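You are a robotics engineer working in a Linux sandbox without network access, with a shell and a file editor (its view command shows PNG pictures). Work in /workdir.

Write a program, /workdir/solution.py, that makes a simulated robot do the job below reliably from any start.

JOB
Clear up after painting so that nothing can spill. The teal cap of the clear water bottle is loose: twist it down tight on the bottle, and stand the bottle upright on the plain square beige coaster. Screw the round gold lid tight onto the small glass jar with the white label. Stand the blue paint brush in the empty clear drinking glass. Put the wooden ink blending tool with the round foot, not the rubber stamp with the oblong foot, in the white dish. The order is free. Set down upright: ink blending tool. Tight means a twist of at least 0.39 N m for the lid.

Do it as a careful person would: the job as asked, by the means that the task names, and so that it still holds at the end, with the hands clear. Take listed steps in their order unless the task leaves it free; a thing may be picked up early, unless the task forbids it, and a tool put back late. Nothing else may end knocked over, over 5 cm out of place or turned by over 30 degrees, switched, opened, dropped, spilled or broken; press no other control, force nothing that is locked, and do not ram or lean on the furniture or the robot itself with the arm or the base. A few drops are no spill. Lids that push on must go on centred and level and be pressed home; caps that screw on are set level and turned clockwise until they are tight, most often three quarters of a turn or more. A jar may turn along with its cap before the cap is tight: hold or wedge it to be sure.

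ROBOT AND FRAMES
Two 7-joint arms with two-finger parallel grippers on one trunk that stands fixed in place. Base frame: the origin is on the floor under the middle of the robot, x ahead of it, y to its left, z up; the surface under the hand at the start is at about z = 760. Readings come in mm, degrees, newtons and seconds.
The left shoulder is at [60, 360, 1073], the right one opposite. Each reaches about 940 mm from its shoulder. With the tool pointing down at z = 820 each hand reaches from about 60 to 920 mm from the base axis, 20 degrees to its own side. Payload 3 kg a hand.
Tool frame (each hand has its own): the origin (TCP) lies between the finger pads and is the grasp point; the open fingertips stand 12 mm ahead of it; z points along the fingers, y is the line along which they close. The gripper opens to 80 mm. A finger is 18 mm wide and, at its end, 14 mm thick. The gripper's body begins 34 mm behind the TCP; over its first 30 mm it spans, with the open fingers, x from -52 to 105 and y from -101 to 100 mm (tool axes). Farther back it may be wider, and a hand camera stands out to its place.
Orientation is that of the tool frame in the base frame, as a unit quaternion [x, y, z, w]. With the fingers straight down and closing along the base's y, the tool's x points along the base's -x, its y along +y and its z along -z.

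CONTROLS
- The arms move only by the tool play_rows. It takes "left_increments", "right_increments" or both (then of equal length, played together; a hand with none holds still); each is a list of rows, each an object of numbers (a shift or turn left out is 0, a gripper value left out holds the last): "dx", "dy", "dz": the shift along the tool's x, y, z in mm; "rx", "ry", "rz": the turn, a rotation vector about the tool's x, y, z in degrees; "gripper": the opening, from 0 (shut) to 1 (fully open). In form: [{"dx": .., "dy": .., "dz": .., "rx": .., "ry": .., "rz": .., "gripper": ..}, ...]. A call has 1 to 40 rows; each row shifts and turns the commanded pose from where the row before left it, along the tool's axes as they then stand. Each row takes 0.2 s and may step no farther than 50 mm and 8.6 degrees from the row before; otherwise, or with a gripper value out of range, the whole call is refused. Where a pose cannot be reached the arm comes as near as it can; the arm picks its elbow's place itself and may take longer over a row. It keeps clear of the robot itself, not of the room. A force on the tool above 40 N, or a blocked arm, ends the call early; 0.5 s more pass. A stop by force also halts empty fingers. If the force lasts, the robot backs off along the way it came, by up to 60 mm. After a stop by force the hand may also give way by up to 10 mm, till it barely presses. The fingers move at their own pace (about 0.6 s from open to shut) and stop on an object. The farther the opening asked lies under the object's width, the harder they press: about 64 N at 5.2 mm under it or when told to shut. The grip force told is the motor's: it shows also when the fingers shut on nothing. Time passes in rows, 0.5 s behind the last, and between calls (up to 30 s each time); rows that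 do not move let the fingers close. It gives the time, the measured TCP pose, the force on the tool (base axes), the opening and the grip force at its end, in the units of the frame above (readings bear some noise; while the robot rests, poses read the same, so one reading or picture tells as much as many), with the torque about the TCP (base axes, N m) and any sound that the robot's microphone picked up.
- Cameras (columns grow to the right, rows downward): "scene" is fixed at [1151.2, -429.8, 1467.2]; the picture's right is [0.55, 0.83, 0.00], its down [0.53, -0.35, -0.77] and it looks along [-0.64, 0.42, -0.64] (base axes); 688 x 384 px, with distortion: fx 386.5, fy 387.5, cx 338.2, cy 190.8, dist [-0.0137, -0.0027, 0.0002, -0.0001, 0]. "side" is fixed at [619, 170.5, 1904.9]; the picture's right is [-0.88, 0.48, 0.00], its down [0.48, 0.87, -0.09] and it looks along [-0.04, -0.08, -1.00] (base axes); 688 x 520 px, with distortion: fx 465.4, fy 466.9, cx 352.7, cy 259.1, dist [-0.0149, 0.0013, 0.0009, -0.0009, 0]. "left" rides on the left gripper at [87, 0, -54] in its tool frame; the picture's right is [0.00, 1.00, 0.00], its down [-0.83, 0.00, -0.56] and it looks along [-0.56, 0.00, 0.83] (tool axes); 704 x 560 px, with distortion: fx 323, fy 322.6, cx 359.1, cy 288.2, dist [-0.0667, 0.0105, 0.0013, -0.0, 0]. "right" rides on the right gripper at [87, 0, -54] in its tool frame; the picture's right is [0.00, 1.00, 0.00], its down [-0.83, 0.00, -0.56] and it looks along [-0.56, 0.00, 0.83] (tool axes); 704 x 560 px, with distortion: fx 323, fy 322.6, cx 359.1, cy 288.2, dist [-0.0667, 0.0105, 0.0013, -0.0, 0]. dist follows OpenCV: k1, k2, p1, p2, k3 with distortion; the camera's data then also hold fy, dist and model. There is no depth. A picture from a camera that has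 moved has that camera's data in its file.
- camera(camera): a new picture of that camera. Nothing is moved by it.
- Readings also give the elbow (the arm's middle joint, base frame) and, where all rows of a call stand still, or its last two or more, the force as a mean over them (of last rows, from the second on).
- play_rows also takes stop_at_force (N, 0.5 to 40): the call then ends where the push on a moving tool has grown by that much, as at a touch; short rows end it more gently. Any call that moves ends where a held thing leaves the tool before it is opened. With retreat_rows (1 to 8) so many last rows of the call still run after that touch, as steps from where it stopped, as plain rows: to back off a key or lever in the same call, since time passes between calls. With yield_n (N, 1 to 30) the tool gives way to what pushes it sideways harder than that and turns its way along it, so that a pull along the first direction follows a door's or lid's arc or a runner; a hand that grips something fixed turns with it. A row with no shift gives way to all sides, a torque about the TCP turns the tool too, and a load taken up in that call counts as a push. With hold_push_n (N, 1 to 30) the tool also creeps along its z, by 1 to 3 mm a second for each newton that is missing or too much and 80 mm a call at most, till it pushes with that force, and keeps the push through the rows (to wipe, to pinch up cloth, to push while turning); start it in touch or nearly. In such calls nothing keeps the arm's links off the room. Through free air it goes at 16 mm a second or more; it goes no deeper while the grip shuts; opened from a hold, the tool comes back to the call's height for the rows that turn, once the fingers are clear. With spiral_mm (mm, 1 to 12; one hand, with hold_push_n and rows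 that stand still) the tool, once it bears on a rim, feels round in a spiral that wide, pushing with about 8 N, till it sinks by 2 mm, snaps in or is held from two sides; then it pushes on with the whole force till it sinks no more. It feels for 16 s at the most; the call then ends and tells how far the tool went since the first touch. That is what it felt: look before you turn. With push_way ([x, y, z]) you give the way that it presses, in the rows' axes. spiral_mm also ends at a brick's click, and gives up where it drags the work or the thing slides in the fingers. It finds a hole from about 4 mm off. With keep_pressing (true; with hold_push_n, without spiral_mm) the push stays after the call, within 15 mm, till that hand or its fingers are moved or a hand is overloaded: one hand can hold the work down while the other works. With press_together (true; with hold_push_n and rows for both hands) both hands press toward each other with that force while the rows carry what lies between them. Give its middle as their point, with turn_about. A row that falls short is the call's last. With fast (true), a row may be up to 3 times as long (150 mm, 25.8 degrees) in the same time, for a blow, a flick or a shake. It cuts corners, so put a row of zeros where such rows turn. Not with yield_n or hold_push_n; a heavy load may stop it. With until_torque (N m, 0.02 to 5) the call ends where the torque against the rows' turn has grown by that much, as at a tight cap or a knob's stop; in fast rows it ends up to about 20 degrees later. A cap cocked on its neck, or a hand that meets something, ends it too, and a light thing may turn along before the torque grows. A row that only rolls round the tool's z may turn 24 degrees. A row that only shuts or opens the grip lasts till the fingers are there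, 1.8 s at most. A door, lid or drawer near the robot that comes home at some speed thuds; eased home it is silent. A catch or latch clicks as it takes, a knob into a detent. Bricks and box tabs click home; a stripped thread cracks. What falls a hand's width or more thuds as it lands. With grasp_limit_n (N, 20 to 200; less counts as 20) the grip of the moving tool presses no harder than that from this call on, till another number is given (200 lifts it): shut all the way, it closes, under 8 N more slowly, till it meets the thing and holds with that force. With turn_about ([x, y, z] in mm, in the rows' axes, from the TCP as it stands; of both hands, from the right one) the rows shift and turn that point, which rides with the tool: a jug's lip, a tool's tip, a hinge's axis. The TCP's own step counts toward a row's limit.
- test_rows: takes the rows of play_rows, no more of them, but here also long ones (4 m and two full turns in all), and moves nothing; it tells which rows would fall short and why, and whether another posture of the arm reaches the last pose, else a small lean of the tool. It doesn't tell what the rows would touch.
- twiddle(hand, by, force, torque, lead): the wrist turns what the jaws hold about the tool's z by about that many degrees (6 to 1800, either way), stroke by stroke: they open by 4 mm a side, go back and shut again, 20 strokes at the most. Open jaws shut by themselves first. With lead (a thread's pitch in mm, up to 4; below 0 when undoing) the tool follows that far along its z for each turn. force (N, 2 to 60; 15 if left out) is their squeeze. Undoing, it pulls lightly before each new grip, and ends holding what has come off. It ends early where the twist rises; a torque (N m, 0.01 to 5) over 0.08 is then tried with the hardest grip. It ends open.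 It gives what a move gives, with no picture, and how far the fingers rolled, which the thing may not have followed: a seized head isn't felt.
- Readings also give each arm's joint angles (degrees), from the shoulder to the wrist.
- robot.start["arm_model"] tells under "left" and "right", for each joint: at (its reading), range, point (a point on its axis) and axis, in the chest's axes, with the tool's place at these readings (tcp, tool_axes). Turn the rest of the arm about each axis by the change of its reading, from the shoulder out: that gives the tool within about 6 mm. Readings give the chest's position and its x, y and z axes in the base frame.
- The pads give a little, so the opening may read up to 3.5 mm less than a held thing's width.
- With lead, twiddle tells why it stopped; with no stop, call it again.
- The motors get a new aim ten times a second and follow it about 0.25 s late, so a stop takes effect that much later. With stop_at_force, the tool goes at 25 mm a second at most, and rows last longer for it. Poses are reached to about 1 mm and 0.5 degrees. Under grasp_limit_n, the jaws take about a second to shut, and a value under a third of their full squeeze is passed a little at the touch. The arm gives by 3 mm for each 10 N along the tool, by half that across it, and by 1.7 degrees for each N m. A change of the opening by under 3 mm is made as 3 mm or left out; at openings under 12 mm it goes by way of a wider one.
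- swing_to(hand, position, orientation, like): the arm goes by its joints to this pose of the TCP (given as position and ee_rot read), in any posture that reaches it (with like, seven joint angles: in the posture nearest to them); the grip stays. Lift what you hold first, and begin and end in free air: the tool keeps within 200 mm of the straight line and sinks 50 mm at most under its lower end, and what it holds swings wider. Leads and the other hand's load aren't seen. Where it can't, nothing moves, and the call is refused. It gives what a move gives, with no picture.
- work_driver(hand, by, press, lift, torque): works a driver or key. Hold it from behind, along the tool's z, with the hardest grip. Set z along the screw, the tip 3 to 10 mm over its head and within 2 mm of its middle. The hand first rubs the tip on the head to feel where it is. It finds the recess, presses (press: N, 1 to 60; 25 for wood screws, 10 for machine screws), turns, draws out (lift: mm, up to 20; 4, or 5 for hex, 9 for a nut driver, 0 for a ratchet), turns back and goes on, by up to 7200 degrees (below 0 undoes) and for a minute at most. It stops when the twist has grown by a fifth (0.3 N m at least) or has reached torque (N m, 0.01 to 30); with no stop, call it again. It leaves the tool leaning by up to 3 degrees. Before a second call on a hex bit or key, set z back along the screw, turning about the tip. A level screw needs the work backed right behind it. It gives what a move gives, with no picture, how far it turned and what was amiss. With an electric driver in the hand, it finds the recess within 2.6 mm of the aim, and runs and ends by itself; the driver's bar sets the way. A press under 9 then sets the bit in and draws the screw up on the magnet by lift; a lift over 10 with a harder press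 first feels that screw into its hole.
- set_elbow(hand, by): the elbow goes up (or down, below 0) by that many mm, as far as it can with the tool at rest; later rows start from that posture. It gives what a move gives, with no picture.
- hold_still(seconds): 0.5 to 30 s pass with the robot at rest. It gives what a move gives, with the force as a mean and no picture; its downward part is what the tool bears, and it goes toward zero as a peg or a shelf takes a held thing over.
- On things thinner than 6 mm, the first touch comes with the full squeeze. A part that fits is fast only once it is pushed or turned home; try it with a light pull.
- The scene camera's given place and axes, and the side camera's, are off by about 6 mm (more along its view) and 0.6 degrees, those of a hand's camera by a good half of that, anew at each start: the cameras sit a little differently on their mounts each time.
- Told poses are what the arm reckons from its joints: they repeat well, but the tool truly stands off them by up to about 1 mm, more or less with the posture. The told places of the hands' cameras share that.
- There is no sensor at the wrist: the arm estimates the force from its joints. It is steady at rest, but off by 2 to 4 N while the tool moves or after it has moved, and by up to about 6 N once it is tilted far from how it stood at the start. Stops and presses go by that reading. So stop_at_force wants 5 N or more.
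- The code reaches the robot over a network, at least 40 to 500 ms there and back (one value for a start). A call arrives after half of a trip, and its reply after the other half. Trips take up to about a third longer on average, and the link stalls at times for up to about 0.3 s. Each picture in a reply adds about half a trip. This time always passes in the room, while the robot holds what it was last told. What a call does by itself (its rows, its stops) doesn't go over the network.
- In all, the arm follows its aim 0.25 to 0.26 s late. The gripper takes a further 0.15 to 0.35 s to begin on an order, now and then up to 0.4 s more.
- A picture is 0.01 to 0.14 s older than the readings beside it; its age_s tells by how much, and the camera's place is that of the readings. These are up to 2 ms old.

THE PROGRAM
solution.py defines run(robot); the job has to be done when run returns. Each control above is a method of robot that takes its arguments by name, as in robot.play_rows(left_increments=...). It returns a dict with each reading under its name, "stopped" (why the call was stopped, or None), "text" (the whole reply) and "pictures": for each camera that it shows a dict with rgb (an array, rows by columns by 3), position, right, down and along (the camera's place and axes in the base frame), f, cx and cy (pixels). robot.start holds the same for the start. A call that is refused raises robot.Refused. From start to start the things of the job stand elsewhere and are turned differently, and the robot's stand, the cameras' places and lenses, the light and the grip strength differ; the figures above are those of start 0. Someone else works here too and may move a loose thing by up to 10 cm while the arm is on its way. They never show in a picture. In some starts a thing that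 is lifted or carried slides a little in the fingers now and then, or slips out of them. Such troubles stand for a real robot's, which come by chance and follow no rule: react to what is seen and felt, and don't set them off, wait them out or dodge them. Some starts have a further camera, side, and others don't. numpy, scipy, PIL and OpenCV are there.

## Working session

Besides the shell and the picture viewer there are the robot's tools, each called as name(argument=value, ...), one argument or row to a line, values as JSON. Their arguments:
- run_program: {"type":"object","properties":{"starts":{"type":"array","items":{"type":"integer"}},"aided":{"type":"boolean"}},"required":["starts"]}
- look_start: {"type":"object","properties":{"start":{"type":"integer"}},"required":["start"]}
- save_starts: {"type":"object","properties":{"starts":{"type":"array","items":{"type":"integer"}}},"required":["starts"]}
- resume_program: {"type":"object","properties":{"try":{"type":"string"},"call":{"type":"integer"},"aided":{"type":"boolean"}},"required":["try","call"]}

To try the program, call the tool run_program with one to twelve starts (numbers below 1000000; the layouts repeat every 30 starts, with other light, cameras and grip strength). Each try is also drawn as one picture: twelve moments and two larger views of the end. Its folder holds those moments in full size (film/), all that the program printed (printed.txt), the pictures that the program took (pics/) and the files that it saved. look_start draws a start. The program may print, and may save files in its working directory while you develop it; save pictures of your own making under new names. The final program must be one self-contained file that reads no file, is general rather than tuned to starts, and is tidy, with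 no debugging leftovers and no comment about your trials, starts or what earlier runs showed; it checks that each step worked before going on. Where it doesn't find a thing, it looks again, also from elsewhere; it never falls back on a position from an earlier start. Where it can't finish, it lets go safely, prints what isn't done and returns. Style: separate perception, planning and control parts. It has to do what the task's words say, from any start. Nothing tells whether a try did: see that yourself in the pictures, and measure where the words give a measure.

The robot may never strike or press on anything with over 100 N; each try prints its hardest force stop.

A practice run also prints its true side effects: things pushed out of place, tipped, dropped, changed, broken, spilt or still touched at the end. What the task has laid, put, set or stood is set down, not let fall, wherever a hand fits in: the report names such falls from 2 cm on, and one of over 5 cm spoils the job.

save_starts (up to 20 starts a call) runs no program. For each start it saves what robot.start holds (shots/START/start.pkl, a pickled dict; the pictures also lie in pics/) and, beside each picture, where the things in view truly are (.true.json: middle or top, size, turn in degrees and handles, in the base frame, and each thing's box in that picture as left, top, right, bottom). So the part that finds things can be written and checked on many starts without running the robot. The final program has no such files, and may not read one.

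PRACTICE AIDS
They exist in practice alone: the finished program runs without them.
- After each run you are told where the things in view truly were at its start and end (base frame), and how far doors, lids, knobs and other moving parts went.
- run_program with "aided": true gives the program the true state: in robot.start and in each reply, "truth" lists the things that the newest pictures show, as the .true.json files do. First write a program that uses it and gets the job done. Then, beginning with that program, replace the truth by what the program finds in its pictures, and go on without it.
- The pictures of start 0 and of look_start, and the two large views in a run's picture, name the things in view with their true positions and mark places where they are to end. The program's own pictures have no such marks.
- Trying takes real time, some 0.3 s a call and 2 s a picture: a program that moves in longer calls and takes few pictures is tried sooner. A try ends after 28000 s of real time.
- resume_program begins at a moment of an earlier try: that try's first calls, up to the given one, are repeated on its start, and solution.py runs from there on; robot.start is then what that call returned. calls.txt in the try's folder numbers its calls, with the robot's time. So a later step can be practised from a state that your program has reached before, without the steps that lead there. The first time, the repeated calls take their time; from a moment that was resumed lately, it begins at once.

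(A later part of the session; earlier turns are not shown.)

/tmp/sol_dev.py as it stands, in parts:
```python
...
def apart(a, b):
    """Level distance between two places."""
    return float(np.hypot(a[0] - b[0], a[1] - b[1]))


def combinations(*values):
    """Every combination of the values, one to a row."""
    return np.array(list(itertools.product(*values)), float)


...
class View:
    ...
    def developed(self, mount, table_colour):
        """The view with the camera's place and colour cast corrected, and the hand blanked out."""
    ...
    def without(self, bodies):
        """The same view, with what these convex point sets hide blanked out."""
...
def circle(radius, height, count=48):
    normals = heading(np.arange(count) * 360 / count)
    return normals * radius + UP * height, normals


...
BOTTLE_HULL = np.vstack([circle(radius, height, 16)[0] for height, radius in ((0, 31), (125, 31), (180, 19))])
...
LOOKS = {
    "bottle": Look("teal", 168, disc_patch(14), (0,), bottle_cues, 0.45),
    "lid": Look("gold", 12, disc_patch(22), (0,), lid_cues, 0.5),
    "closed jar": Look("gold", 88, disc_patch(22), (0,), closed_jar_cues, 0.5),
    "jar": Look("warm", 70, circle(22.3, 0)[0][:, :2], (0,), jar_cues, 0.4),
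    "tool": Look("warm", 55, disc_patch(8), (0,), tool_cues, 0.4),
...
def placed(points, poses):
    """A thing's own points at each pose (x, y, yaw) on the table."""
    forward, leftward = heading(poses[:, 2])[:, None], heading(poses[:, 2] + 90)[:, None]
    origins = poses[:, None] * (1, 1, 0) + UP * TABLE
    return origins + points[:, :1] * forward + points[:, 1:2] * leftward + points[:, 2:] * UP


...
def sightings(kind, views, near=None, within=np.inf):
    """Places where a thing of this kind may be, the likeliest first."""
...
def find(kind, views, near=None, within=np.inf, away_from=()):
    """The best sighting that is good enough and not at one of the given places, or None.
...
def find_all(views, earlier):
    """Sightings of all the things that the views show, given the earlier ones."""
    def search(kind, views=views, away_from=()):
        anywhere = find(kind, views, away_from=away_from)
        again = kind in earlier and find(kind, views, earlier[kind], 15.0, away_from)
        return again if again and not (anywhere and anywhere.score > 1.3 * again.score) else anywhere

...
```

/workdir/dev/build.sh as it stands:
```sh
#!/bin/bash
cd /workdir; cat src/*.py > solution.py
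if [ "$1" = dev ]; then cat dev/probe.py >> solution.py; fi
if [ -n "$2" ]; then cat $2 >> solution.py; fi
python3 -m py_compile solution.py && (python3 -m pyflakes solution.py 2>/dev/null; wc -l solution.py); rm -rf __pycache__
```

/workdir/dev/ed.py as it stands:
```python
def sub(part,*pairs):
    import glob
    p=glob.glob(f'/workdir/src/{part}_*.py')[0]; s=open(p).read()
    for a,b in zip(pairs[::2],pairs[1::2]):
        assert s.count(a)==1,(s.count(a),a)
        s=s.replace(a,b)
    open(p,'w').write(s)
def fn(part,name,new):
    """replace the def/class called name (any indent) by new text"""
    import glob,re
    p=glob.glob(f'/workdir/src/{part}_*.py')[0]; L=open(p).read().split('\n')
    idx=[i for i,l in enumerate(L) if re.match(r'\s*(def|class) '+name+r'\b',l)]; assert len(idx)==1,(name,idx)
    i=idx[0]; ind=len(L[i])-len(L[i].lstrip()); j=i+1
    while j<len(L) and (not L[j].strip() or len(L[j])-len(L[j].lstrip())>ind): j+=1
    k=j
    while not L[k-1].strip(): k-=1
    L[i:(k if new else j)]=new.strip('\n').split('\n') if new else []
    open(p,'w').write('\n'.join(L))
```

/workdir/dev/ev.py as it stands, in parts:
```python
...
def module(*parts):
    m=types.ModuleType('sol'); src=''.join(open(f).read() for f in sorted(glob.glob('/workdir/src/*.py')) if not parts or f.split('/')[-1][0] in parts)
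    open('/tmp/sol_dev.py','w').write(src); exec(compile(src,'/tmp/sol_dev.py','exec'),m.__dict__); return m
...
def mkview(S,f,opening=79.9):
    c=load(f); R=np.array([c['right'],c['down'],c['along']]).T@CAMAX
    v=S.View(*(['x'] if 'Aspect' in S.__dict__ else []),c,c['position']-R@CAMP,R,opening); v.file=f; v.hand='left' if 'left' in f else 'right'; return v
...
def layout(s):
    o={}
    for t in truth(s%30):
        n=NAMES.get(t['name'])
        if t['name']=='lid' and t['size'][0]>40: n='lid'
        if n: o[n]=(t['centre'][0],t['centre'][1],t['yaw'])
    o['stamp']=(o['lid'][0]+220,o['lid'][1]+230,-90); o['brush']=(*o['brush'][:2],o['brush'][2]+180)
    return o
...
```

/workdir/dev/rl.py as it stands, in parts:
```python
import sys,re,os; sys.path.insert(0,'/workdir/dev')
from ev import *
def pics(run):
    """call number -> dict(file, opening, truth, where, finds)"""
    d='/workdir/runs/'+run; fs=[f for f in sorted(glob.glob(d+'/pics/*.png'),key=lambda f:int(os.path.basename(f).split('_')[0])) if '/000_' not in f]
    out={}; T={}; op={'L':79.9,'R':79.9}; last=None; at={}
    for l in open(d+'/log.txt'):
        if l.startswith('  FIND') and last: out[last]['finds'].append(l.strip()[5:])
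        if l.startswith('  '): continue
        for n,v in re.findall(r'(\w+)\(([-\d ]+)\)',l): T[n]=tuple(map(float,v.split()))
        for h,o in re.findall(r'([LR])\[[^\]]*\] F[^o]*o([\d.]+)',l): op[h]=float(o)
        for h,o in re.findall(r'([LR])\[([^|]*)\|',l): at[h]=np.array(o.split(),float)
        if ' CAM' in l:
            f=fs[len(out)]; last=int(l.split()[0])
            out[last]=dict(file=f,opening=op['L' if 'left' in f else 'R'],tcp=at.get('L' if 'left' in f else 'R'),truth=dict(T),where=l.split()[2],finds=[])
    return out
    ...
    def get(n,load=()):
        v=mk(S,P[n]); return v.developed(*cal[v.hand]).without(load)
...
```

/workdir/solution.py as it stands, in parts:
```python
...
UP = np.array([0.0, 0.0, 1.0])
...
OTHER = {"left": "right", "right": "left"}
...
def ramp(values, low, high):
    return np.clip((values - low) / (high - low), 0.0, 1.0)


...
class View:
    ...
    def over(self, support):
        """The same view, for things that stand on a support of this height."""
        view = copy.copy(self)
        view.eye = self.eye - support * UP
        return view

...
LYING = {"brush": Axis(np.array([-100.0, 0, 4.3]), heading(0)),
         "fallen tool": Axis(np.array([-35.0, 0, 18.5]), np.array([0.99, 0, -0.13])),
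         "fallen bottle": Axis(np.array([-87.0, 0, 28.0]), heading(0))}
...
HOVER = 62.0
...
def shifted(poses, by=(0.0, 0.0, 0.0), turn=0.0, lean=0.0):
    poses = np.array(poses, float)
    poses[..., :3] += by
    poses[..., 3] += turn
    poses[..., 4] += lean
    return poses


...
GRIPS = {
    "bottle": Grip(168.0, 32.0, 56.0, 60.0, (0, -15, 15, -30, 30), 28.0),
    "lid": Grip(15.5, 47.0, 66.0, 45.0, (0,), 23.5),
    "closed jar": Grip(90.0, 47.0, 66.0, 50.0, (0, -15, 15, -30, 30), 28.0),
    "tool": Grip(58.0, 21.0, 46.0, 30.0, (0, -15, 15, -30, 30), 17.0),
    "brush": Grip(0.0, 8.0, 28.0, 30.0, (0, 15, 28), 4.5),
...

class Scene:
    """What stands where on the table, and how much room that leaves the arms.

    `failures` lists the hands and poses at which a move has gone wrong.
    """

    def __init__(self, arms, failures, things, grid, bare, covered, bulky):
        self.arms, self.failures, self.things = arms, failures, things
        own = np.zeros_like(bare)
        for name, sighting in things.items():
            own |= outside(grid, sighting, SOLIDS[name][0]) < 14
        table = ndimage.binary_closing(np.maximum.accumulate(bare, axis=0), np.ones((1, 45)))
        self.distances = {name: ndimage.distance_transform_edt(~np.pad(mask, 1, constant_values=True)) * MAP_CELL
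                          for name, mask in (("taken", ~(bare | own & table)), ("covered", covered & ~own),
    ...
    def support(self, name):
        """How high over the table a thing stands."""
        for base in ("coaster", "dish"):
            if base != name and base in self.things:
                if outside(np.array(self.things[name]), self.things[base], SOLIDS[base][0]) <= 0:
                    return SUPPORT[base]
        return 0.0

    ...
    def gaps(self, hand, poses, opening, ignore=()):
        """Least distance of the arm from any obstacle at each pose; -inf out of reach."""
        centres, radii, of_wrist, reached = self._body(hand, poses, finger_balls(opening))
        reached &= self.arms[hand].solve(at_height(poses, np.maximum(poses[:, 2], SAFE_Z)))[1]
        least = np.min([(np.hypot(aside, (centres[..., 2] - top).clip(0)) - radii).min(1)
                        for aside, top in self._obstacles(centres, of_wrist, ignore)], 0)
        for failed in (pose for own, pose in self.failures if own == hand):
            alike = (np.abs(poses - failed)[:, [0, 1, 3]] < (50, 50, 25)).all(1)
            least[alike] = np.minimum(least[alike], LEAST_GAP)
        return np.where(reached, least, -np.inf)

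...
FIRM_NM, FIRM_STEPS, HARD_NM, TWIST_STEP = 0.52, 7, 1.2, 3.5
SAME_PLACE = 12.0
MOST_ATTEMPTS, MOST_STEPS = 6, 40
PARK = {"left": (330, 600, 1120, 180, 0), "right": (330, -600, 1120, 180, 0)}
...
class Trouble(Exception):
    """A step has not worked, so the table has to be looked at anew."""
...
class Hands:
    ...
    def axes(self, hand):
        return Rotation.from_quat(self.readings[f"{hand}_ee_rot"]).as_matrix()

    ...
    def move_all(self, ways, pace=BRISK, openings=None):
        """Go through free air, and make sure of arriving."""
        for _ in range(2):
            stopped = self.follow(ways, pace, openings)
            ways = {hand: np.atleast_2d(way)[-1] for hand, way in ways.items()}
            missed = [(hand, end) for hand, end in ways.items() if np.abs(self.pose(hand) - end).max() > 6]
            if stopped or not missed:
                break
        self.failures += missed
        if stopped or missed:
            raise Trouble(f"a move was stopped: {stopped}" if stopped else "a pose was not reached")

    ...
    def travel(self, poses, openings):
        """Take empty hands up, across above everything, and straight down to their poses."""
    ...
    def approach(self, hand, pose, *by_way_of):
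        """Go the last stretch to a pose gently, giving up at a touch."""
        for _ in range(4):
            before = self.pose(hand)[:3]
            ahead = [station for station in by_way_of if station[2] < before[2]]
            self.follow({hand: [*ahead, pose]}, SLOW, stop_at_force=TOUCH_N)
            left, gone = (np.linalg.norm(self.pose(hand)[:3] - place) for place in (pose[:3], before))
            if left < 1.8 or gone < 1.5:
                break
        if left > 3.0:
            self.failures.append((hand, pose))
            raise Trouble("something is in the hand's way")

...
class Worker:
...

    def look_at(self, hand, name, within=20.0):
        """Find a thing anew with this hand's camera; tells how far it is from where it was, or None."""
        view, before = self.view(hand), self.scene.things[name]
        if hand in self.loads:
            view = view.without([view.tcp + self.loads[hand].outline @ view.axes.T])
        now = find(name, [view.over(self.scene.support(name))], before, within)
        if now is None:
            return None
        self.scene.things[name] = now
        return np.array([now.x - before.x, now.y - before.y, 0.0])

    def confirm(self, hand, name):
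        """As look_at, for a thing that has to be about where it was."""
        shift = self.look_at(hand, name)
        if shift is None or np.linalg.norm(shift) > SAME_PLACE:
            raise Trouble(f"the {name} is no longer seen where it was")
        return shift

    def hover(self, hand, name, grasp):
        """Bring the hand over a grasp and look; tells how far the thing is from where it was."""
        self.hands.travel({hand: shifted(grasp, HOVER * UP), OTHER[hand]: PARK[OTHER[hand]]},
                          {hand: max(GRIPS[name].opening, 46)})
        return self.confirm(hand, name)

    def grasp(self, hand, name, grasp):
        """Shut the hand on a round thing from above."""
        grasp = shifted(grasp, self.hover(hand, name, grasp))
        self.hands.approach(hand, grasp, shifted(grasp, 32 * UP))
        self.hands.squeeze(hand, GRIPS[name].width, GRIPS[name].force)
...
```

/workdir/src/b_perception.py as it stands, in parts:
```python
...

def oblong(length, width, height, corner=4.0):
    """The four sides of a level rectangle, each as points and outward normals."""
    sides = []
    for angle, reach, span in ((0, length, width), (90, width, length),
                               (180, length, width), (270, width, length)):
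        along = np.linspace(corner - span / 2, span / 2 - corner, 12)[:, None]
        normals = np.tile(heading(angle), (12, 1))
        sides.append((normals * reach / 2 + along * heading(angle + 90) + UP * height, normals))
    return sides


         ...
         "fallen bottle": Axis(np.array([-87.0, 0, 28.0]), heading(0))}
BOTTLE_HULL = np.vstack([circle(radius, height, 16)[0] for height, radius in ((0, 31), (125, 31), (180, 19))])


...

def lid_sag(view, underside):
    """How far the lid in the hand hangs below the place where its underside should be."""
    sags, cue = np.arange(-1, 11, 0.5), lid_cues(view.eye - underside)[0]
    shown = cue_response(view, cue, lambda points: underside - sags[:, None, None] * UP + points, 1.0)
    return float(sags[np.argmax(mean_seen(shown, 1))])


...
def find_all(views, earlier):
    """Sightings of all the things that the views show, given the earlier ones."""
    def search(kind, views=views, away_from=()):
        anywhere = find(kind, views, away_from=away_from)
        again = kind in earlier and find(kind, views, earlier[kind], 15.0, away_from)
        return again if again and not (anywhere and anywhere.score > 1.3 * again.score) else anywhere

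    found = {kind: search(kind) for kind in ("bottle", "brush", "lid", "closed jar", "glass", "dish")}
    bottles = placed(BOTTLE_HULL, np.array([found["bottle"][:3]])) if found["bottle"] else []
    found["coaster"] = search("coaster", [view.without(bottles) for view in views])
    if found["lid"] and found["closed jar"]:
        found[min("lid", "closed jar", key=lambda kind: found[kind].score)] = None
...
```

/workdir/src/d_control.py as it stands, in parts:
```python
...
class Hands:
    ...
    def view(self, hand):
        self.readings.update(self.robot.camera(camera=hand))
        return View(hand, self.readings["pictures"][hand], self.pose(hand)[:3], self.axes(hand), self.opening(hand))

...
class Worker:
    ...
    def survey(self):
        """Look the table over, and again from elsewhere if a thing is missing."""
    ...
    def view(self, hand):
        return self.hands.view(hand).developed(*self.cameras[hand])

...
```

```bash
cd /workdir; cat > /tmp/e.py <<'E'
import sys; sys.path.insert(0,'/workdir/dev')
from ed import *
sub('b','''BOTTLE_HULL = np.vstack([circle(radius, height, 16)[0] for height, radius in ((0, 31), (125, 31), (180, 19))])
''','''# For a kind of thing: the parts of other things that would be taken for a part of it.
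MISLEADING = {
    "coaster": {"bottle": hull((0, 31), (125, 31), (180, 19))},
    "tool": {"lid": hull((0, 27), (15, 27)), "jar": hull((67, 26), (73, 26)), "closed jar": hull((67, 27), (93, 27)),
             "stamp": np.vstack([combinations((-29, 29), (-19, 19), (3, 17)), hull((50, 18), (65, 14))])},
}
''','''def oblong(''','''def hull(*profile):
    """Points around a turned shape, given as (height, radius) pairs."""
    return np.vstack([circle(radius, height, 16)[0] for height, radius in profile])


def oblong(''','''def lid_sag(''','''def cleared(views, kind, things):
    """The views with those of the things blanked out that would mislead a search for this kind."""
    bodies = [placed(points, np.array([things[name][:3]]))[0]
              for name, points in MISLEADING.get(kind, {}).items() if things.get(name)]
    return [view.without(bodies) for view in views]


def lid_sag(''','''    def search(kind, views=views, away_from=()):
        anywhere = find(kind, views, away_from=away_from)
        again = kind in earlier and find(kind, views, earlier[kind], 15.0, away_from)
        return again if again and not (anywhere and anywhere.score > 1.3 * again.score) else anywhere

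    found = {kind: search(kind) for kind in ("bottle", "brush", "lid", "closed jar", "glass", "dish")}
    bottles = placed(BOTTLE_HULL, np.array([found["bottle"][:3]])) if found["bottle"] else []
    found["coaster"] = search("coaster", [view.without(bottles) for view in views])
''','''    def search(kind, away_from=()):
        clear = cleared(views, kind, found)
        anywhere = find(kind, clear, away_from=away_from)
        again = kind in earlier and find(kind, clear, earlier[kind], 15.0, away_from)
        return again if again and not (anywhere and anywhere.score > 1.3 * again.score) else anywhere

    found = {}
    for kind in ("bottle", "coaster", "brush", "lid", "closed jar", "glass", "dish"):
        found[kind] = search(kind)
''')
E
python3 /tmp/e.py
cat > dev/tb.py <<'E'
"""tool finds with and without blanking: surveys and hovers"""
import sys; sys.path.insert(0,'/workdir/dev')
from rl import *
import cv2; cv2.setNumThreads(1)
S=module('a','b')
for run in sys.argv[1:]:
    run=run.split('/')[-1]; s=int(run.split('start')[1]); L=layout(s)
    V,cal=survey(S,'/workdir/runs/'+run)
    th={k:S.find(k,V,L[k],125) for k in('lid','jar')}
    th['stamp']=S.find('stamp',V,away_from=[t for t in th.values() if t])
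    oth=[t for t in th.values() if t]
    f=lambda r:'%.2f/%.1f'%(r.score,S.apart(r,L['tool'])) if r else 'None'
    a=S.find('tool',V,away_from=oth); C=S.cleared(V,'tool',th); A=[x for x in S.sightings('tool',C) if all(S.apart(x,o)>28 for o in oth)]; b=A[0]
    false=max([x.score for x in A if S.apart(x,b)>6]+[0])
    fs=[x for x in sorted(glob.glob('/workdir/runs/'+run+'/pics/*.png')) if '/000_' not in x]
    v=mkview(S,fs[6],46); v=v.developed(*cal[v.hand])
    print(run,'survey',f(a),f(b),'next %.2f'%false,'hover',f(S.find('tool',[v],b,20)),f(S.find('tool',S.cleared([v],'tool',th),b,20)),flush=True)
E
(python3 dev/tb.py runs/031_* runs/023_* runs/029_* > /tmp/o1 &  python3 dev/tb.py runs/018_* runs/019_* runs/022_* > /tmp/o2; wait); cat /tmp/o1 /tmp/o2
```

```text
031_start210 survey 0.81/1.1 0.82/1.1 next 0.20 hover 0.93/0.2 0.93/0.2
031_start211 survey 0.83/0.8 0.83/0.8 next 0.19 hover 0.91/0.5 0.91/0.5
031_start212 survey 0.85/0.5 0.85/0.6 next 0.19 hover 0.41/12.7 0.92/1.5
031_start213 survey 0.84/0.3 0.84/0.3 next 0.24 hover 0.93/1.1 0.93/1.1
031_start214 survey 0.86/0.6 0.86/0.6 next 0.19 hover 0.97/0.3 0.97/0.3
031_start215 survey 0.81/1.4 0.81/1.4 next 0.27 hover 0.91/0.6 0.91/0.6
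031_start216 survey 0.87/2.9 0.87/2.9 next 0.20 hover 0.93/1.1 0.93/1.1
031_start217 survey 0.85/1.9 0.85/1.9 next 0.28 hover 0.92/1.7 0.92/1.7
031_start218 survey 0.90/1.7 0.90/1.7 next 0.22 hover 0.95/0.5 0.95/0.5
031_start219 survey 0.90/1.3 0.90/1.3 next 0.23 hover 0.95/0.3 0.95/0.3
023_start200 survey 0.84/1.6 0.84/1.6 next 0.21 hover 0.94/1.1 0.94/1.1
023_start201 survey 0.83/1.4 0.83/1.4 next 0.23 hover 0.95/0.1 0.95/0.1
023_start202 survey 0.88/0.4 0.88/0.4 next 0.19 hover 0.94/1.4 0.94/1.4
023_start203 survey 0.92/1.9 0.92/1.9 next 0.32 hover 0.94/1.5 0.94/1.5
023_start204 survey 0.84/1.0 0.84/1.0 next 0.20 hover 0.93/0.8 0.93/0.8
023_start205 survey 0.80/0.7 0.80/0.7 next 0.22 hover 0.90/0.5 0.90/0.5
023_start206 survey 0.88/1.9 0.88/1.9 next 0.25 hover 0.92/1.0 0.92/1.0
023_start207 survey 0.82/1.5 0.82/1.5 next 0.19 hover 0.85/0.3 0.85/0.3
023_start208 survey 0.87/1.5 0.87/1.5 next 0.18 hover 0.95/1.4 0.95/1.4
023_start209 survey 0.83/1.4 0.83/1.4 next 0.17 hover 0.94/0.2 0.94/0.2
029_start1011 survey 0.83/1.5 0.83/1.5 next 0.41 hover 0.95/1.0 0.95/1.0
029_start1027 survey 0.85/1.6 0.85/1.6 next 0.34 hover 0.91/1.0 0.91/1.0
029_start1038 survey None 0.60/1.7 next 0.33 hover 0.90/1.4 0.90/1.4
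029_start1050 survey 0.80/1.6 0.80/1.6 next 0.17 hover 0.93/0.4 0.93/0.4
029_start1053 survey 0.82/1.1 0.82/1.1 next 0.24 hover 0.92/0.9 0.92/0.9
029_start1058 survey 0.90/2.7 0.90/2.7 next 0.23 hover 0.95/1.2 0.95/1.2
029_start1060 survey 0.78/0.7 0.78/0.7 next 0.17 hover 0.92/0.6 0.92/0.6
029_start1063 survey 0.66/0.6 0.77/0.7 next 0.21 hover 0.74/1.0 0.92/0.7
029_start1082 survey 0.86/0.8 0.87/0.7 next 0.22 hover 0.50/1.6 0.85/1.1
029_start1097 survey 0.87/1.7 0.87/1.7 next 0.19 hover 0.95/1.0 0.95/1.0
018_start63 survey 0.85/1.0 0.85/1.0 next 0.23 hover 0.94/0.4 0.94/0.4
018_start65 survey 0.83/1.6 0.83/1.6 next 0.21 hover 0.95/1.1 0.95/1.1
018_start67 survey 0.85/0.2 0.85/0.2 next 0.40 hover 0.93/0.3 0.93/0.3
018_start72 survey 0.65/2.2 0.80/1.6 next 0.20 hover 0.85/2.2 0.94/2.1
018_start74 survey 0.90/2.1 0.90/2.1 next 0.21 hover 0.94/0.8 0.94/0.8
018_start75 survey 0.87/0.5 0.87/0.5 next 0.31 hover 0.86/0.4 0.86/0.4
018_start78 survey 0.60/0.9 0.60/0.9 next 0.19 hover 0.94/1.4 0.94/1.4
018_start79 survey 0.85/0.5 0.85/0.5 next 0.19 hover 0.91/0.6 0.91/0.6
018_start80 survey 0.83/2.7 0.83/2.7 next 0.21 hover 0.94/0.3 0.94/0.3
018_start82 survey 0.88/1.7 0.88/1.7 next 0.21 hover 0.96/1.6 0.96/1.7
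018_start83 survey 0.92/2.5 0.92/2.6 next 0.27 hover 0.93/0.4 0.93/0.4
018_start85 survey 0.81/2.7 0.81/2.7 next 0.21 hover 0.91/0.5 0.91/0.5
019_start105 survey 0.89/1.8 0.89/1.8 next 0.20 hover 0.88/1.3 0.88/1.3
019_start113 survey 0.93/0.6 0.93/0.6 next 0.27 hover 0.93/0.1 0.93/0.1
019_start60 survey 0.81/2.3 0.81/2.3 next 0.17 hover 0.92/0.9 0.92/0.9
019_start61 survey 0.83/2.0 0.83/2.0 next 0.20 hover 0.92/0.6 0.92/0.6
019_start62 survey 0.88/3.1 0.88/3.1 next 0.22 hover 0.45/1.4 0.75/1.0
019_start66 survey 0.85/1.2 0.85/1.3 next 0.21 hover 0.90/0.8 0.90/0.8
019_start70 survey 0.79/1.3 0.79/1.3 next 0.17 hover 0.90/0.3 0.90/0.3
019_start84 survey 0.86/1.1 0.86/1.1 next 0.20 hover 0.95/0.8 0.95/0.8
019_start88 survey 0.89/2.2 0.89/2.2 next 0.17 hover 0.94/2.4 0.94/2.4
019_start95 survey 0.83/2.4 0.83/2.4 next 0.46 hover 0.95/0.4 0.95/0.4
022_start135 survey 0.91/2.4 0.91/2.4 next 0.20 hover 0.96/1.5 0.96/1.5
022_start64 survey 0.87/1.2 0.87/1.2 next 0.18 hover 0.96/0.8 0.96/0.8
022_start68 survey 0.90/1.6 0.90/1.6 next 0.25 hover 0.95/0.6 0.95/0.6
022_start69 survey 0.90/0.6 0.90/0.6 next 0.20 hover 0.96/0.9 0.96/0.9
022_start71 survey 0.83/1.6 0.83/1.6 next 0.19 hover 0.95/0.6 0.95/0.6
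022_start73 survey 0.70/0.7 0.80/0.6 next 0.20 hover 0.73/1.3 0.94/0.7
022_start76 survey 0.84/1.2 0.84/1.2 next 0.22 hover 0.95/1.0 0.95/1.0
022_start77 survey 0.86/3.0 0.86/3.0 next 0.18 hover 0.93/0.1 0.93/0.1
022_start81 survey 0.80/1.9 0.80/1.9 next 0.22 hover 0.95/0.7 0.95/0.7
022_start89 survey 0.82/1.0 0.82/1.0 next 0.19 hover 0.90/1.1 0.90/1.1
```

```bash
cd /workdir; cat > /tmp/t.py <<'E'
import sys; sys.path.insert(0,'/workdir/dev')
from rl import *
S=module('a','b')
for run in ('029_start1011','018_start67','019_start95','029_start1038','018_start78'):
    s=int(run.split('start')[1]); L=layout(s)
    V,cal=survey(S,'/workdir/runs/'+run); th=S.find_all(V,{})
    print(run,{k:np.round(v,2).tolist() for k,v in th.items()})
    for W in (V,S.cleared(V,'tool',th)):
        print('   ',[np.round((x.x,x.y,x.score),2).tolist() for x in S.sightings('tool',W)[:5]])
E
python3 /tmp/t.py
```

```text
029_start1011 {'bottle': [718.3, 60.02, 0.0, 0.9], 'coaster': [591.51, 62.75, 15.94, 0.93], 'brush': [609.97, -329.9, 225.39, 0.88], 'lid': [569.33, -171.99, 0.0, 0.9], 'glass': [660.56, 181.54, 0.0, 0.93], 'dish': [599.5, 408.18, 130.92, 0.59], 'jar': [632.97, -48.76, 0.0, 0.69], 'tool': [664.05, -171.16, 0.0, 0.83]}
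    [[664.05, -171.16, 0.83], [664.09, -171.08, 0.83], [663.55, -166.69, 0.49], [787.53, 58.54, 0.41], [787.59, 58.38, 0.41]]
    [[664.05, -171.16, 0.83], [664.09, -171.08, 0.83], [663.55, -166.69, 0.49], [787.53, 58.54, 0.41], [787.59, 58.38, 0.41]]
018_start67 {'bottle': [530.37, 81.68, 0.0, 0.9], 'coaster': [484.74, 317.92, 32.86, 0.82], 'brush': [555.06, -300.76, 484.4, 0.94], 'lid': [520.1, -170.59, 0.0, 0.86], 'glass': [654.09, 224.59, 0.0, 0.7], 'dish': [507.09, 488.31, 140.83, 0.51], 'jar': [584.01, -26.62, 0.0, 0.78], 'stamp': [740.73, 59.7, 85.41, 0.53], 'tool': [422.88, 13.12, 0.0, 0.85]}
    [[422.88, 13.12, 0.85], [739.2, 59.75, 0.54], [739.17, 59.44, 0.53], [740.25, 63.31, 0.43], [735.58, 56.15, 0.37]]
    [[422.88, 13.12, 0.85], [422.58, 12.69, 0.84], [423.8, 15.31, 0.69], [430.89, 16.01, 0.4], [942.12, 229.09, 0.24]]
019_start95 {'bottle': [683.55, -121.54, 0.0, 0.85], 'coaster': [564.44, 305.77, 17.21, 0.91], 'brush': [646.19, -357.74, 508.01, 0.84], 'lid': [518.69, -217.39, 0.0, 0.85], 'glass': [607.29, 85.84, 0.0, 0.83], 'dish': [439.14, 396.19, 95.47, 0.59], 'jar': [642.37, -22.76, 0.0, 0.71], 'stamp': [738.08, 9.96, 90.75, 0.47], 'tool': [590.89, -250.9, 0.0, 0.83]}
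    [[590.89, -250.9, 0.83], [739.29, 10.84, 0.52], [739.32, 10.75, 0.52], [736.53, 15.1, 0.4], [525.6, -209.77, 0.34]]
    [[590.89, -250.9, 0.83], [591.02, -250.96, 0.83], [590.43, -244.69, 0.46], [648.3, 378.67, 0.22], [942.69, 188.65, 0.17]]
029_start1038 {'bottle': [584.46, 64.53, 0.0, 0.88], 'coaster': [638.6, 233.88, 12.88, 0.89], 'brush': [661.89, -89.99, 192.62, 0.88], 'lid': [569.65, -170.8, 0.0, 0.88], 'glass': [587.69, 383.56, 0.0, 0.64], 'dish': [552.78, 559.09, 121.67, 0.43], 'jar': [489.86, -265.03, 0.0, 0.84], 'stamp': [789.85, 56.98, 86.56, 0.52], 'tool': [588.85, -4.68, 0.0, 0.6]}
    [[789.43, 57.58, 0.54], [789.34, 57.48, 0.52], [787.59, 62.16, 0.42], [784.69, 61.3, 0.39], [562.27, -164.12, 0.35]]
    [[588.85, -4.68, 0.6], [588.76, -3.54, 0.56], [590.98, -10.62, 0.33], [695.6, 414.74, 0.2], [694.75, 424.49, 0.18]]
018_start78 {'bottle': [583.03, 66.04, 0.0, 0.85], 'coaster': [633.86, 238.91, 13.32, 0.89], 'brush': [661.88, -89.29, 192.82, 0.81], 'lid': [570.12, -170.15, 0.0, 0.84], 'glass': [583.41, 388.16, 0.0, 0.8], 'dish': [545.53, 565.22, 121.67, 0.63], 'jar': [490.86, -265.63, 0.0, 0.83], 'stamp': [787.1, 61.14, 95.67, 0.49], 'tool': [588.75, -3.86, 0.0, 0.6]}
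    [[588.75, -3.86, 0.6], [787.46, 60.73, 0.49], [788.13, 59.29, 0.44], [784.69, 61.8, 0.39], [563.2, -165.95, 0.35]]
    [[588.75, -3.86, 0.6], [588.76, -4.42, 0.59], [689.47, 420.56, 0.19], [690.14, 415.5, 0.18], [690.56, 420.82, 0.18]]
```

```bash
cd /workdir; cat > /tmp/e.py <<'E'
import sys; sys.path.insert(0,'/workdir/dev')
from ed import *
sub('b','''# For a kind of thing: the parts of other things that would be taken for a part of it.
MISLEADING = {
    "coaster": {"bottle": hull((0, 31), (125, 31), (180, 19))},
    "tool": {"lid": hull((0, 27), (15, 27)), "jar": hull((67, 26), (73, 26)), "closed jar": hull((67, 27), (93, 27)),
             "stamp": np.vstack([combinations((-29, 29), (-19, 19), (3, 17)), hull((50, 18), (65, 14))])},
}
''','''# The things that hide a kind of thing or have its colour, and the parts of them that do so.
MISLEADING = {"coaster": ("bottle",), "tool": ("bottle", "lid", "jar", "closed jar", "stamp")}
HULLS = {"bottle": hull((0, 31), (125, 31), (180, 19)),
         "lid": hull((0, 27), (15, 27)),
         "jar": hull((67, 26), (73, 26)),
         "closed jar": hull((67, 27), (93, 27)),
         "stamp": np.vstack([combinations((-29, 29), (-19, 19), (3, 17)), hull((50, 18), (65, 14))])}
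''','''    bodies = [placed(points, np.array([things[name][:3]]))[0]
              for name, points in MISLEADING.get(kind, {}).items() if things.get(name)]
''','''    bodies = [placed(HULLS[name], np.array([things[name][:3]]))[0]
              for name in MISLEADING.get(kind, ()) if things.get(name)]
''')
E
python3 /tmp/e.py; cat /tmp/o1 /tmp/o2 > /tmp/old
(python3 dev/tb.py runs/031_* runs/023_* runs/029_* > /tmp/o1 &  python3 dev/tb.py runs/018_* runs/019_* runs/022_* > /tmp/o2; wait); cat /tmp/o1 /tmp/o2 > /tmp/new; diff /tmp/old /tmp/new | grep '^[<>]' | sort -k2,2 -s
```

```text
(no output)
```

```bash
cd /workdir; sed -i "s/for k in('lid','jar')/for k in('lid','jar','bottle')/" dev/tb.py
(python3 dev/tb.py runs/031_* runs/023_* runs/029_* > /tmp/o1 &  python3 dev/tb.py runs/018_* runs/019_* runs/022_* > /tmp/o2; wait); cat /tmp/o1 /tmp/o2 > /tmp/new; wc -l /tmp/new; diff /tmp/old /tmp/new | grep '^[<>]' | sort -k2,2 -s
```

```text
62 /tmp/new
< 018_start78 survey 0.60/0.9 0.60/0.9 next 0.19 hover 0.94/1.4 0.94/1.4
> 018_start78 survey 0.60/0.9 0.77/0.8 next 0.20 hover 0.94/1.4 0.94/1.4
< 018_start80 survey 0.83/2.7 0.83/2.7 next 0.21 hover 0.94/0.3 0.94/0.3
> 018_start80 survey 0.83/2.7 0.83/2.7 next 0.19 hover 0.94/0.3 0.94/0.3
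< 023_start200 survey 0.84/1.6 0.84/1.6 next 0.21 hover 0.94/1.1 0.94/1.1
> 023_start200 survey 0.84/1.6 0.84/1.6 next 0.21 hover 0.95/1.0 0.95/1.0
< 023_start208 survey 0.87/1.5 0.87/1.5 next 0.18 hover 0.95/1.4 0.95/1.4
> 023_start208 survey 0.87/1.5 0.87/1.6 next 0.18 hover 0.95/1.3 0.95/1.3
< 029_start1011 survey 0.83/1.5 0.83/1.5 next 0.41 hover 0.95/1.0 0.95/1.0
> 029_start1011 survey 0.83/1.5 0.83/1.5 next 0.55 hover 0.95/1.0 0.95/1.0
< 029_start1038 survey None 0.60/1.7 next 0.33 hover 0.90/1.4 0.90/1.4
> 029_start1038 survey None 0.78/1.3 next 0.20 hover 0.90/1.5 0.90/1.5
```

```bash
cd /workdir; cat > /tmp/e.py <<'E'
import sys; sys.path.insert(0,'/workdir/dev')
from ed import *
sub('b','''{"coaster": ("bottle",), "tool"''','''{"coaster": ("bottle",), "stamp": ("bottle",), "tool"''')
E
python3 /tmp/e.py
cat > /tmp/t.py <<'E'
import sys; sys.path.insert(0,'/workdir/dev')
from rl import *
import cv2; cv2.setNumThreads(1)
S=module('a','b')
for run in sys.argv[1:]:
    s=int(run.split('start')[1]); L=layout(s)
    V,cal=survey(S,run); th={'bottle':S.find('bottle',V)}
    C=S.cleared(V,'stamp',th); out=[]
    for k in ('stamp','jar','lid','dish','glass','brush'):
        r=[max([x.score for x in S.sightings(k,W,L[k],15) if S.apart(x,L[k])<12]+[0]) for W in (V,C)]
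        if abs(r[0]-r[1])>0.03 or r[0]<S.LOOKS[k].least+0.08: out.append('%s %.2f>%.2f'%(k,*r))
    if out: print(run,s%30,*out,flush=True)
E
(python3 /tmp/t.py runs/031_* runs/023_* runs/029_* > /tmp/o1 &  python3 /tmp/t.py runs/018_* runs/019_* runs/022_* > /tmp/o2; wait); cat /tmp/o1 /tmp/o2
```

```text
runs/031_start213 3 brush 0.83>0.86
runs/031_start219 9 stamp 0.48>0.52
runs/023_start201 21 stamp 0.41>0.59
runs/023_start208 28 lid 0.84>0.91
runs/029_start1011 21 stamp 0.40>0.54
runs/029_start1038 18 dish 0.43>0.43
runs/029_start1053 3 brush 0.84>0.87
runs/029_start1063 13 stamp 0.46>0.50
runs/018_start63 3 brush 0.84>0.87
runs/018_start75 15 dish 0.37>0.37
runs/018_start79 19 stamp 0.50>0.59
runs/019_start88 28 lid 0.85>0.92
runs/022_start69 9 stamp 0.47>0.50
runs/022_start81 21 stamp 0.40>0.54
runs/022_start89 29 jar 0.74>0.79
```

```bash
cd /workdir; cat > /tmp/e.py <<'E'
import sys; sys.path.insert(0,'/workdir/dev')
from ed import *
fn('d','look_at','''    def look_at(self, hand, name, within=20.0):
        """Find a thing anew with this hand's camera; tells how far it is from where it was, or None."""
        view, before, standing = self.view(hand), self.scene.things[name], dict(self.scene.things)
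        if hand in self.loads:
            view = view.without([view.tcp + self.loads[hand].outline @ view.axes.T])
            del standing[self.loads[hand].name]
        now = find(name, [cleared(view, name, standing).over(self.scene.support(name))], before, within)
        if now is None:
            return None
        self.scene.things[name] = now
        return np.array([now.x - before.x, now.y - before.y, 0.0])
''')
fn('b','cleared','''def cleared(view, kind, things):
    """The view with those of the things blanked out that would mislead a search for this kind."""
    return view.without([placed(HULLS[name], np.array([things[name][:3]]))[0]
                         for name in MISLEADING.get(kind, ()) if things.get(name)])
''')
sub('b','clear = cleared(views, kind, found)','clear = [cleared(view, kind, found) for view in views]')
fn('d','confirm','''    def confirm(self, hand, name, tolerance=SAME_PLACE):
        """As look_at, for a thing that has to be about where it was."""
        shift = self.look_at(hand, name)
        if shift is None or np.linalg.norm(shift) > tolerance:
            raise Trouble(f"the {name} is no longer seen where it was")
        return shift
''')
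fn('d','hover','''    def hover(self, hand, name, grasp):
        """Bring the hand over a grasp and look; tells how far the thing is from where it was."""
        self.hands.travel({hand: shifted(grasp, HOVER * UP), OTHER[hand]: PARK[OTHER[hand]]},
                          {hand: max(GRIPS[name].opening, 46)})
        try:
            return self.confirm(hand, name, SAME_PLACE if name in LYING else GRASP_PLAY)
        except Trouble:
            self.hands.failures.append(Failure(hand, grasp, GRASP_PLAY))
            raise
''')
sub('d','SAME_PLACE = 12.0','SAME_PLACE, GRASP_PLAY = 12.0, 7.5',
 '''            missed = [(hand, end) for hand, end''','''            missed = [Failure(hand, end) for hand, end''',
 'self.failures.append((hand, pose))','self.failures.append(Failure(hand, pose))')
sub('c','''class Scene:
    """What stands where on the table, and how much room that leaves the arms.

    `failures` lists the hands and poses at which a move has gone wrong.
    """
''','''# A pose at which a step has gone wrong; like poses within `reach` of it are used only as a last resort.
Failure = namedtuple("Failure", "hand pose reach", defaults=(50.0,))


class Scene:
    """What stands where on the table, and how much room that leaves the arms."""
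''','''        for failed in (pose for own, pose in self.failures if own == hand):
            alike = (np.abs(poses - failed)[:, [0, 1, 3]] < (50, 50, 25)).all(1)
''','''        for _, failed, reach in (failure for failure in self.failures if failure.hand == hand):
            alike = (np.abs(poses - failed)[:, [0, 1, 3]] < (reach, reach, 25)).all(1)
''')
E
python3 /tmp/e.py; sed -i "s/S.cleared(V,'tool',th)/[S.cleared(v,'tool',th) for v in V]/; s/S.cleared(\[v\],'tool',th)/[S.cleared(v,'tool',th)]/" dev/tb.py; dev/build.sh; awk 'length>120' solution.py; cat dev/fa.py
```

```text
1718 solution.py
"""replay find_all with memory over all plain surveys; list what is wrong or missing"""
import sys; sys.path.insert(0,'/workdir/dev')
from rl import *
import cv2; cv2.setNumThreads(1)
S=module('a','b')
for run in sys.argv[1:]:
    run=run.split('/')[-1]; P,get,cal=views(S,run); g=[]; e={}; out=[]; low={}
    for n,p in P.items():
        if '_views_from' in p['where'] and abs(p['tcp'][2]-1125)<10: g.append(n)
        else: g=[]
        if len(g)==6:
            e=S.find_all([get(k) for k in g],e); T=p['truth']; g=[]
            for k,s in e.items():
                t=T.get({'closed jar':'lid','standing brush':'glass'}.get(k,k.replace('fallen ','')))
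                low[k]=min(low.get(k,1),s.score)
                if t and (S.apart(s,t)>7 or (k in('tool','bottle') and t[4]>30) or (k=='closed jar' and t[2]<830)) or 'fallen' in k: out.append('%d:%s e%.0f s%.2f'%(n,k,S.apart(s,t) if t else -1,s.score))
            if S.missing(e) or 'stamp' not in e: out.append('%d:MISSING has %s'%(n,','.join(k[:4] for k in e)))
    print(run,out,{k:round(v,2) for k,v in low.items() if v<.55},flush=True)
```

```bash
cd /workdir; (timeout 570 python3 dev/fa.py runs/029_* runs/022_* > /tmp/o1 2>&1 &  timeout 570 python3 dev/fa.py runs/018_* runs/019_* > /tmp/o2 2>&1; wait); cat /tmp/o1 /tmp/o2 | cut -c1-260
```

```text
029_start1011 [] {'stamp': 0.49}
029_start1027 [] {'glass': 0.51, 'stamp': 0.51, 'standing brush': 0.51}
029_start1038 ['36:dish e7 s0.53', '36:tool e7 s0.87', '101:glass e7 s0.73', '101:dish e8 s0.57', '101:tool e8 s0.87', '171:dish e7 s0.55'] {'dish': 0.46, 'stamp': 0.5}
029_start1050 [] {'dish': 0.54, 'stamp': 0.46}
029_start1053 [] {'stamp': 0.49}
029_start1058 [] {'stamp': 0.52}
029_start1060 [] {'stamp': 0.54}
029_start1063 [] {'stamp': 0.48}
029_start1082 [] {'stamp': 0.47}
029_start1097 [] {'stamp': 0.5}
022_start135 [] {'dish': 0.53, 'stamp': 0.51}
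022_start64 [] {'stamp': 0.49}
022_start68 [] {'stamp': 0.49}
018_start63 [] {'stamp': 0.53}
018_start65 [] {'stamp': 0.5}
018_start67 [] {'dish': 0.53, 'stamp': 0.52}
018_start72 [] {'stamp': 0.49}
018_start74 [] {'stamp': 0.52}
018_start75 [] {'dish': 0.52, 'stamp': 0.53}
018_start78 [] {'stamp': 0.48}
018_start79 ['31:fallen tool e3 s0.80', '46:fallen tool e4 s0.79'] {'stamp': 0.5}
018_start80 [] {'stamp': 0.48}
018_start82 [] {'stamp': 0.52}
018_start83 [] {'stamp': 0.48}
018_start85 [] {'stamp': 0.47}
```

```bash
cd /workdir; cat > /tmp/e.py <<'E'
import sys; sys.path.insert(0,'/workdir/dev')
from ed import *
fn('d','confirm','''    def confirm(self, hand, name):
        """As look_at, for a thing that has to be about where it was."""
        shift = self.look_at(hand, name)
        if shift is None or np.linalg.norm(shift) > SAME_PLACE:
            raise Trouble(f"the {name} is no longer seen where it was")
        return shift
''')
fn('d','hover','''    def hover(self, hand, name, grasp):
        """Bring the hand over a grasp and look; tells how far the thing is from where it was.

        The fainter the thing shows, the less this look may change its place.
        """
        self.hands.travel({hand: shifted(grasp, HOVER * UP), OTHER[hand]: PARK[OTHER[hand]]},
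                          {hand: max(GRIPS[name].opening, 46)})
        shift = self.look_at(hand, name)
        if shift is None or np.linalg.norm(shift) > SAME_PLACE * ramp(self.scene.things[name].score, 0.0, 0.8):
            self.hands.failures.append(Failure(hand, grasp, SAME_PLACE))
            raise Trouble(f"the {name} is not seen clearly where it was")
        return shift
''')
sub('d','SAME_PLACE, GRASP_PLAY = 12.0, 7.5','SAME_PLACE = 12.0')
E
python3 /tmp/e.py; dev/build.sh; awk 'length>120' solution.py; cp solution.py dev/solution_v032.py
```

```text
1721 solution.py
```

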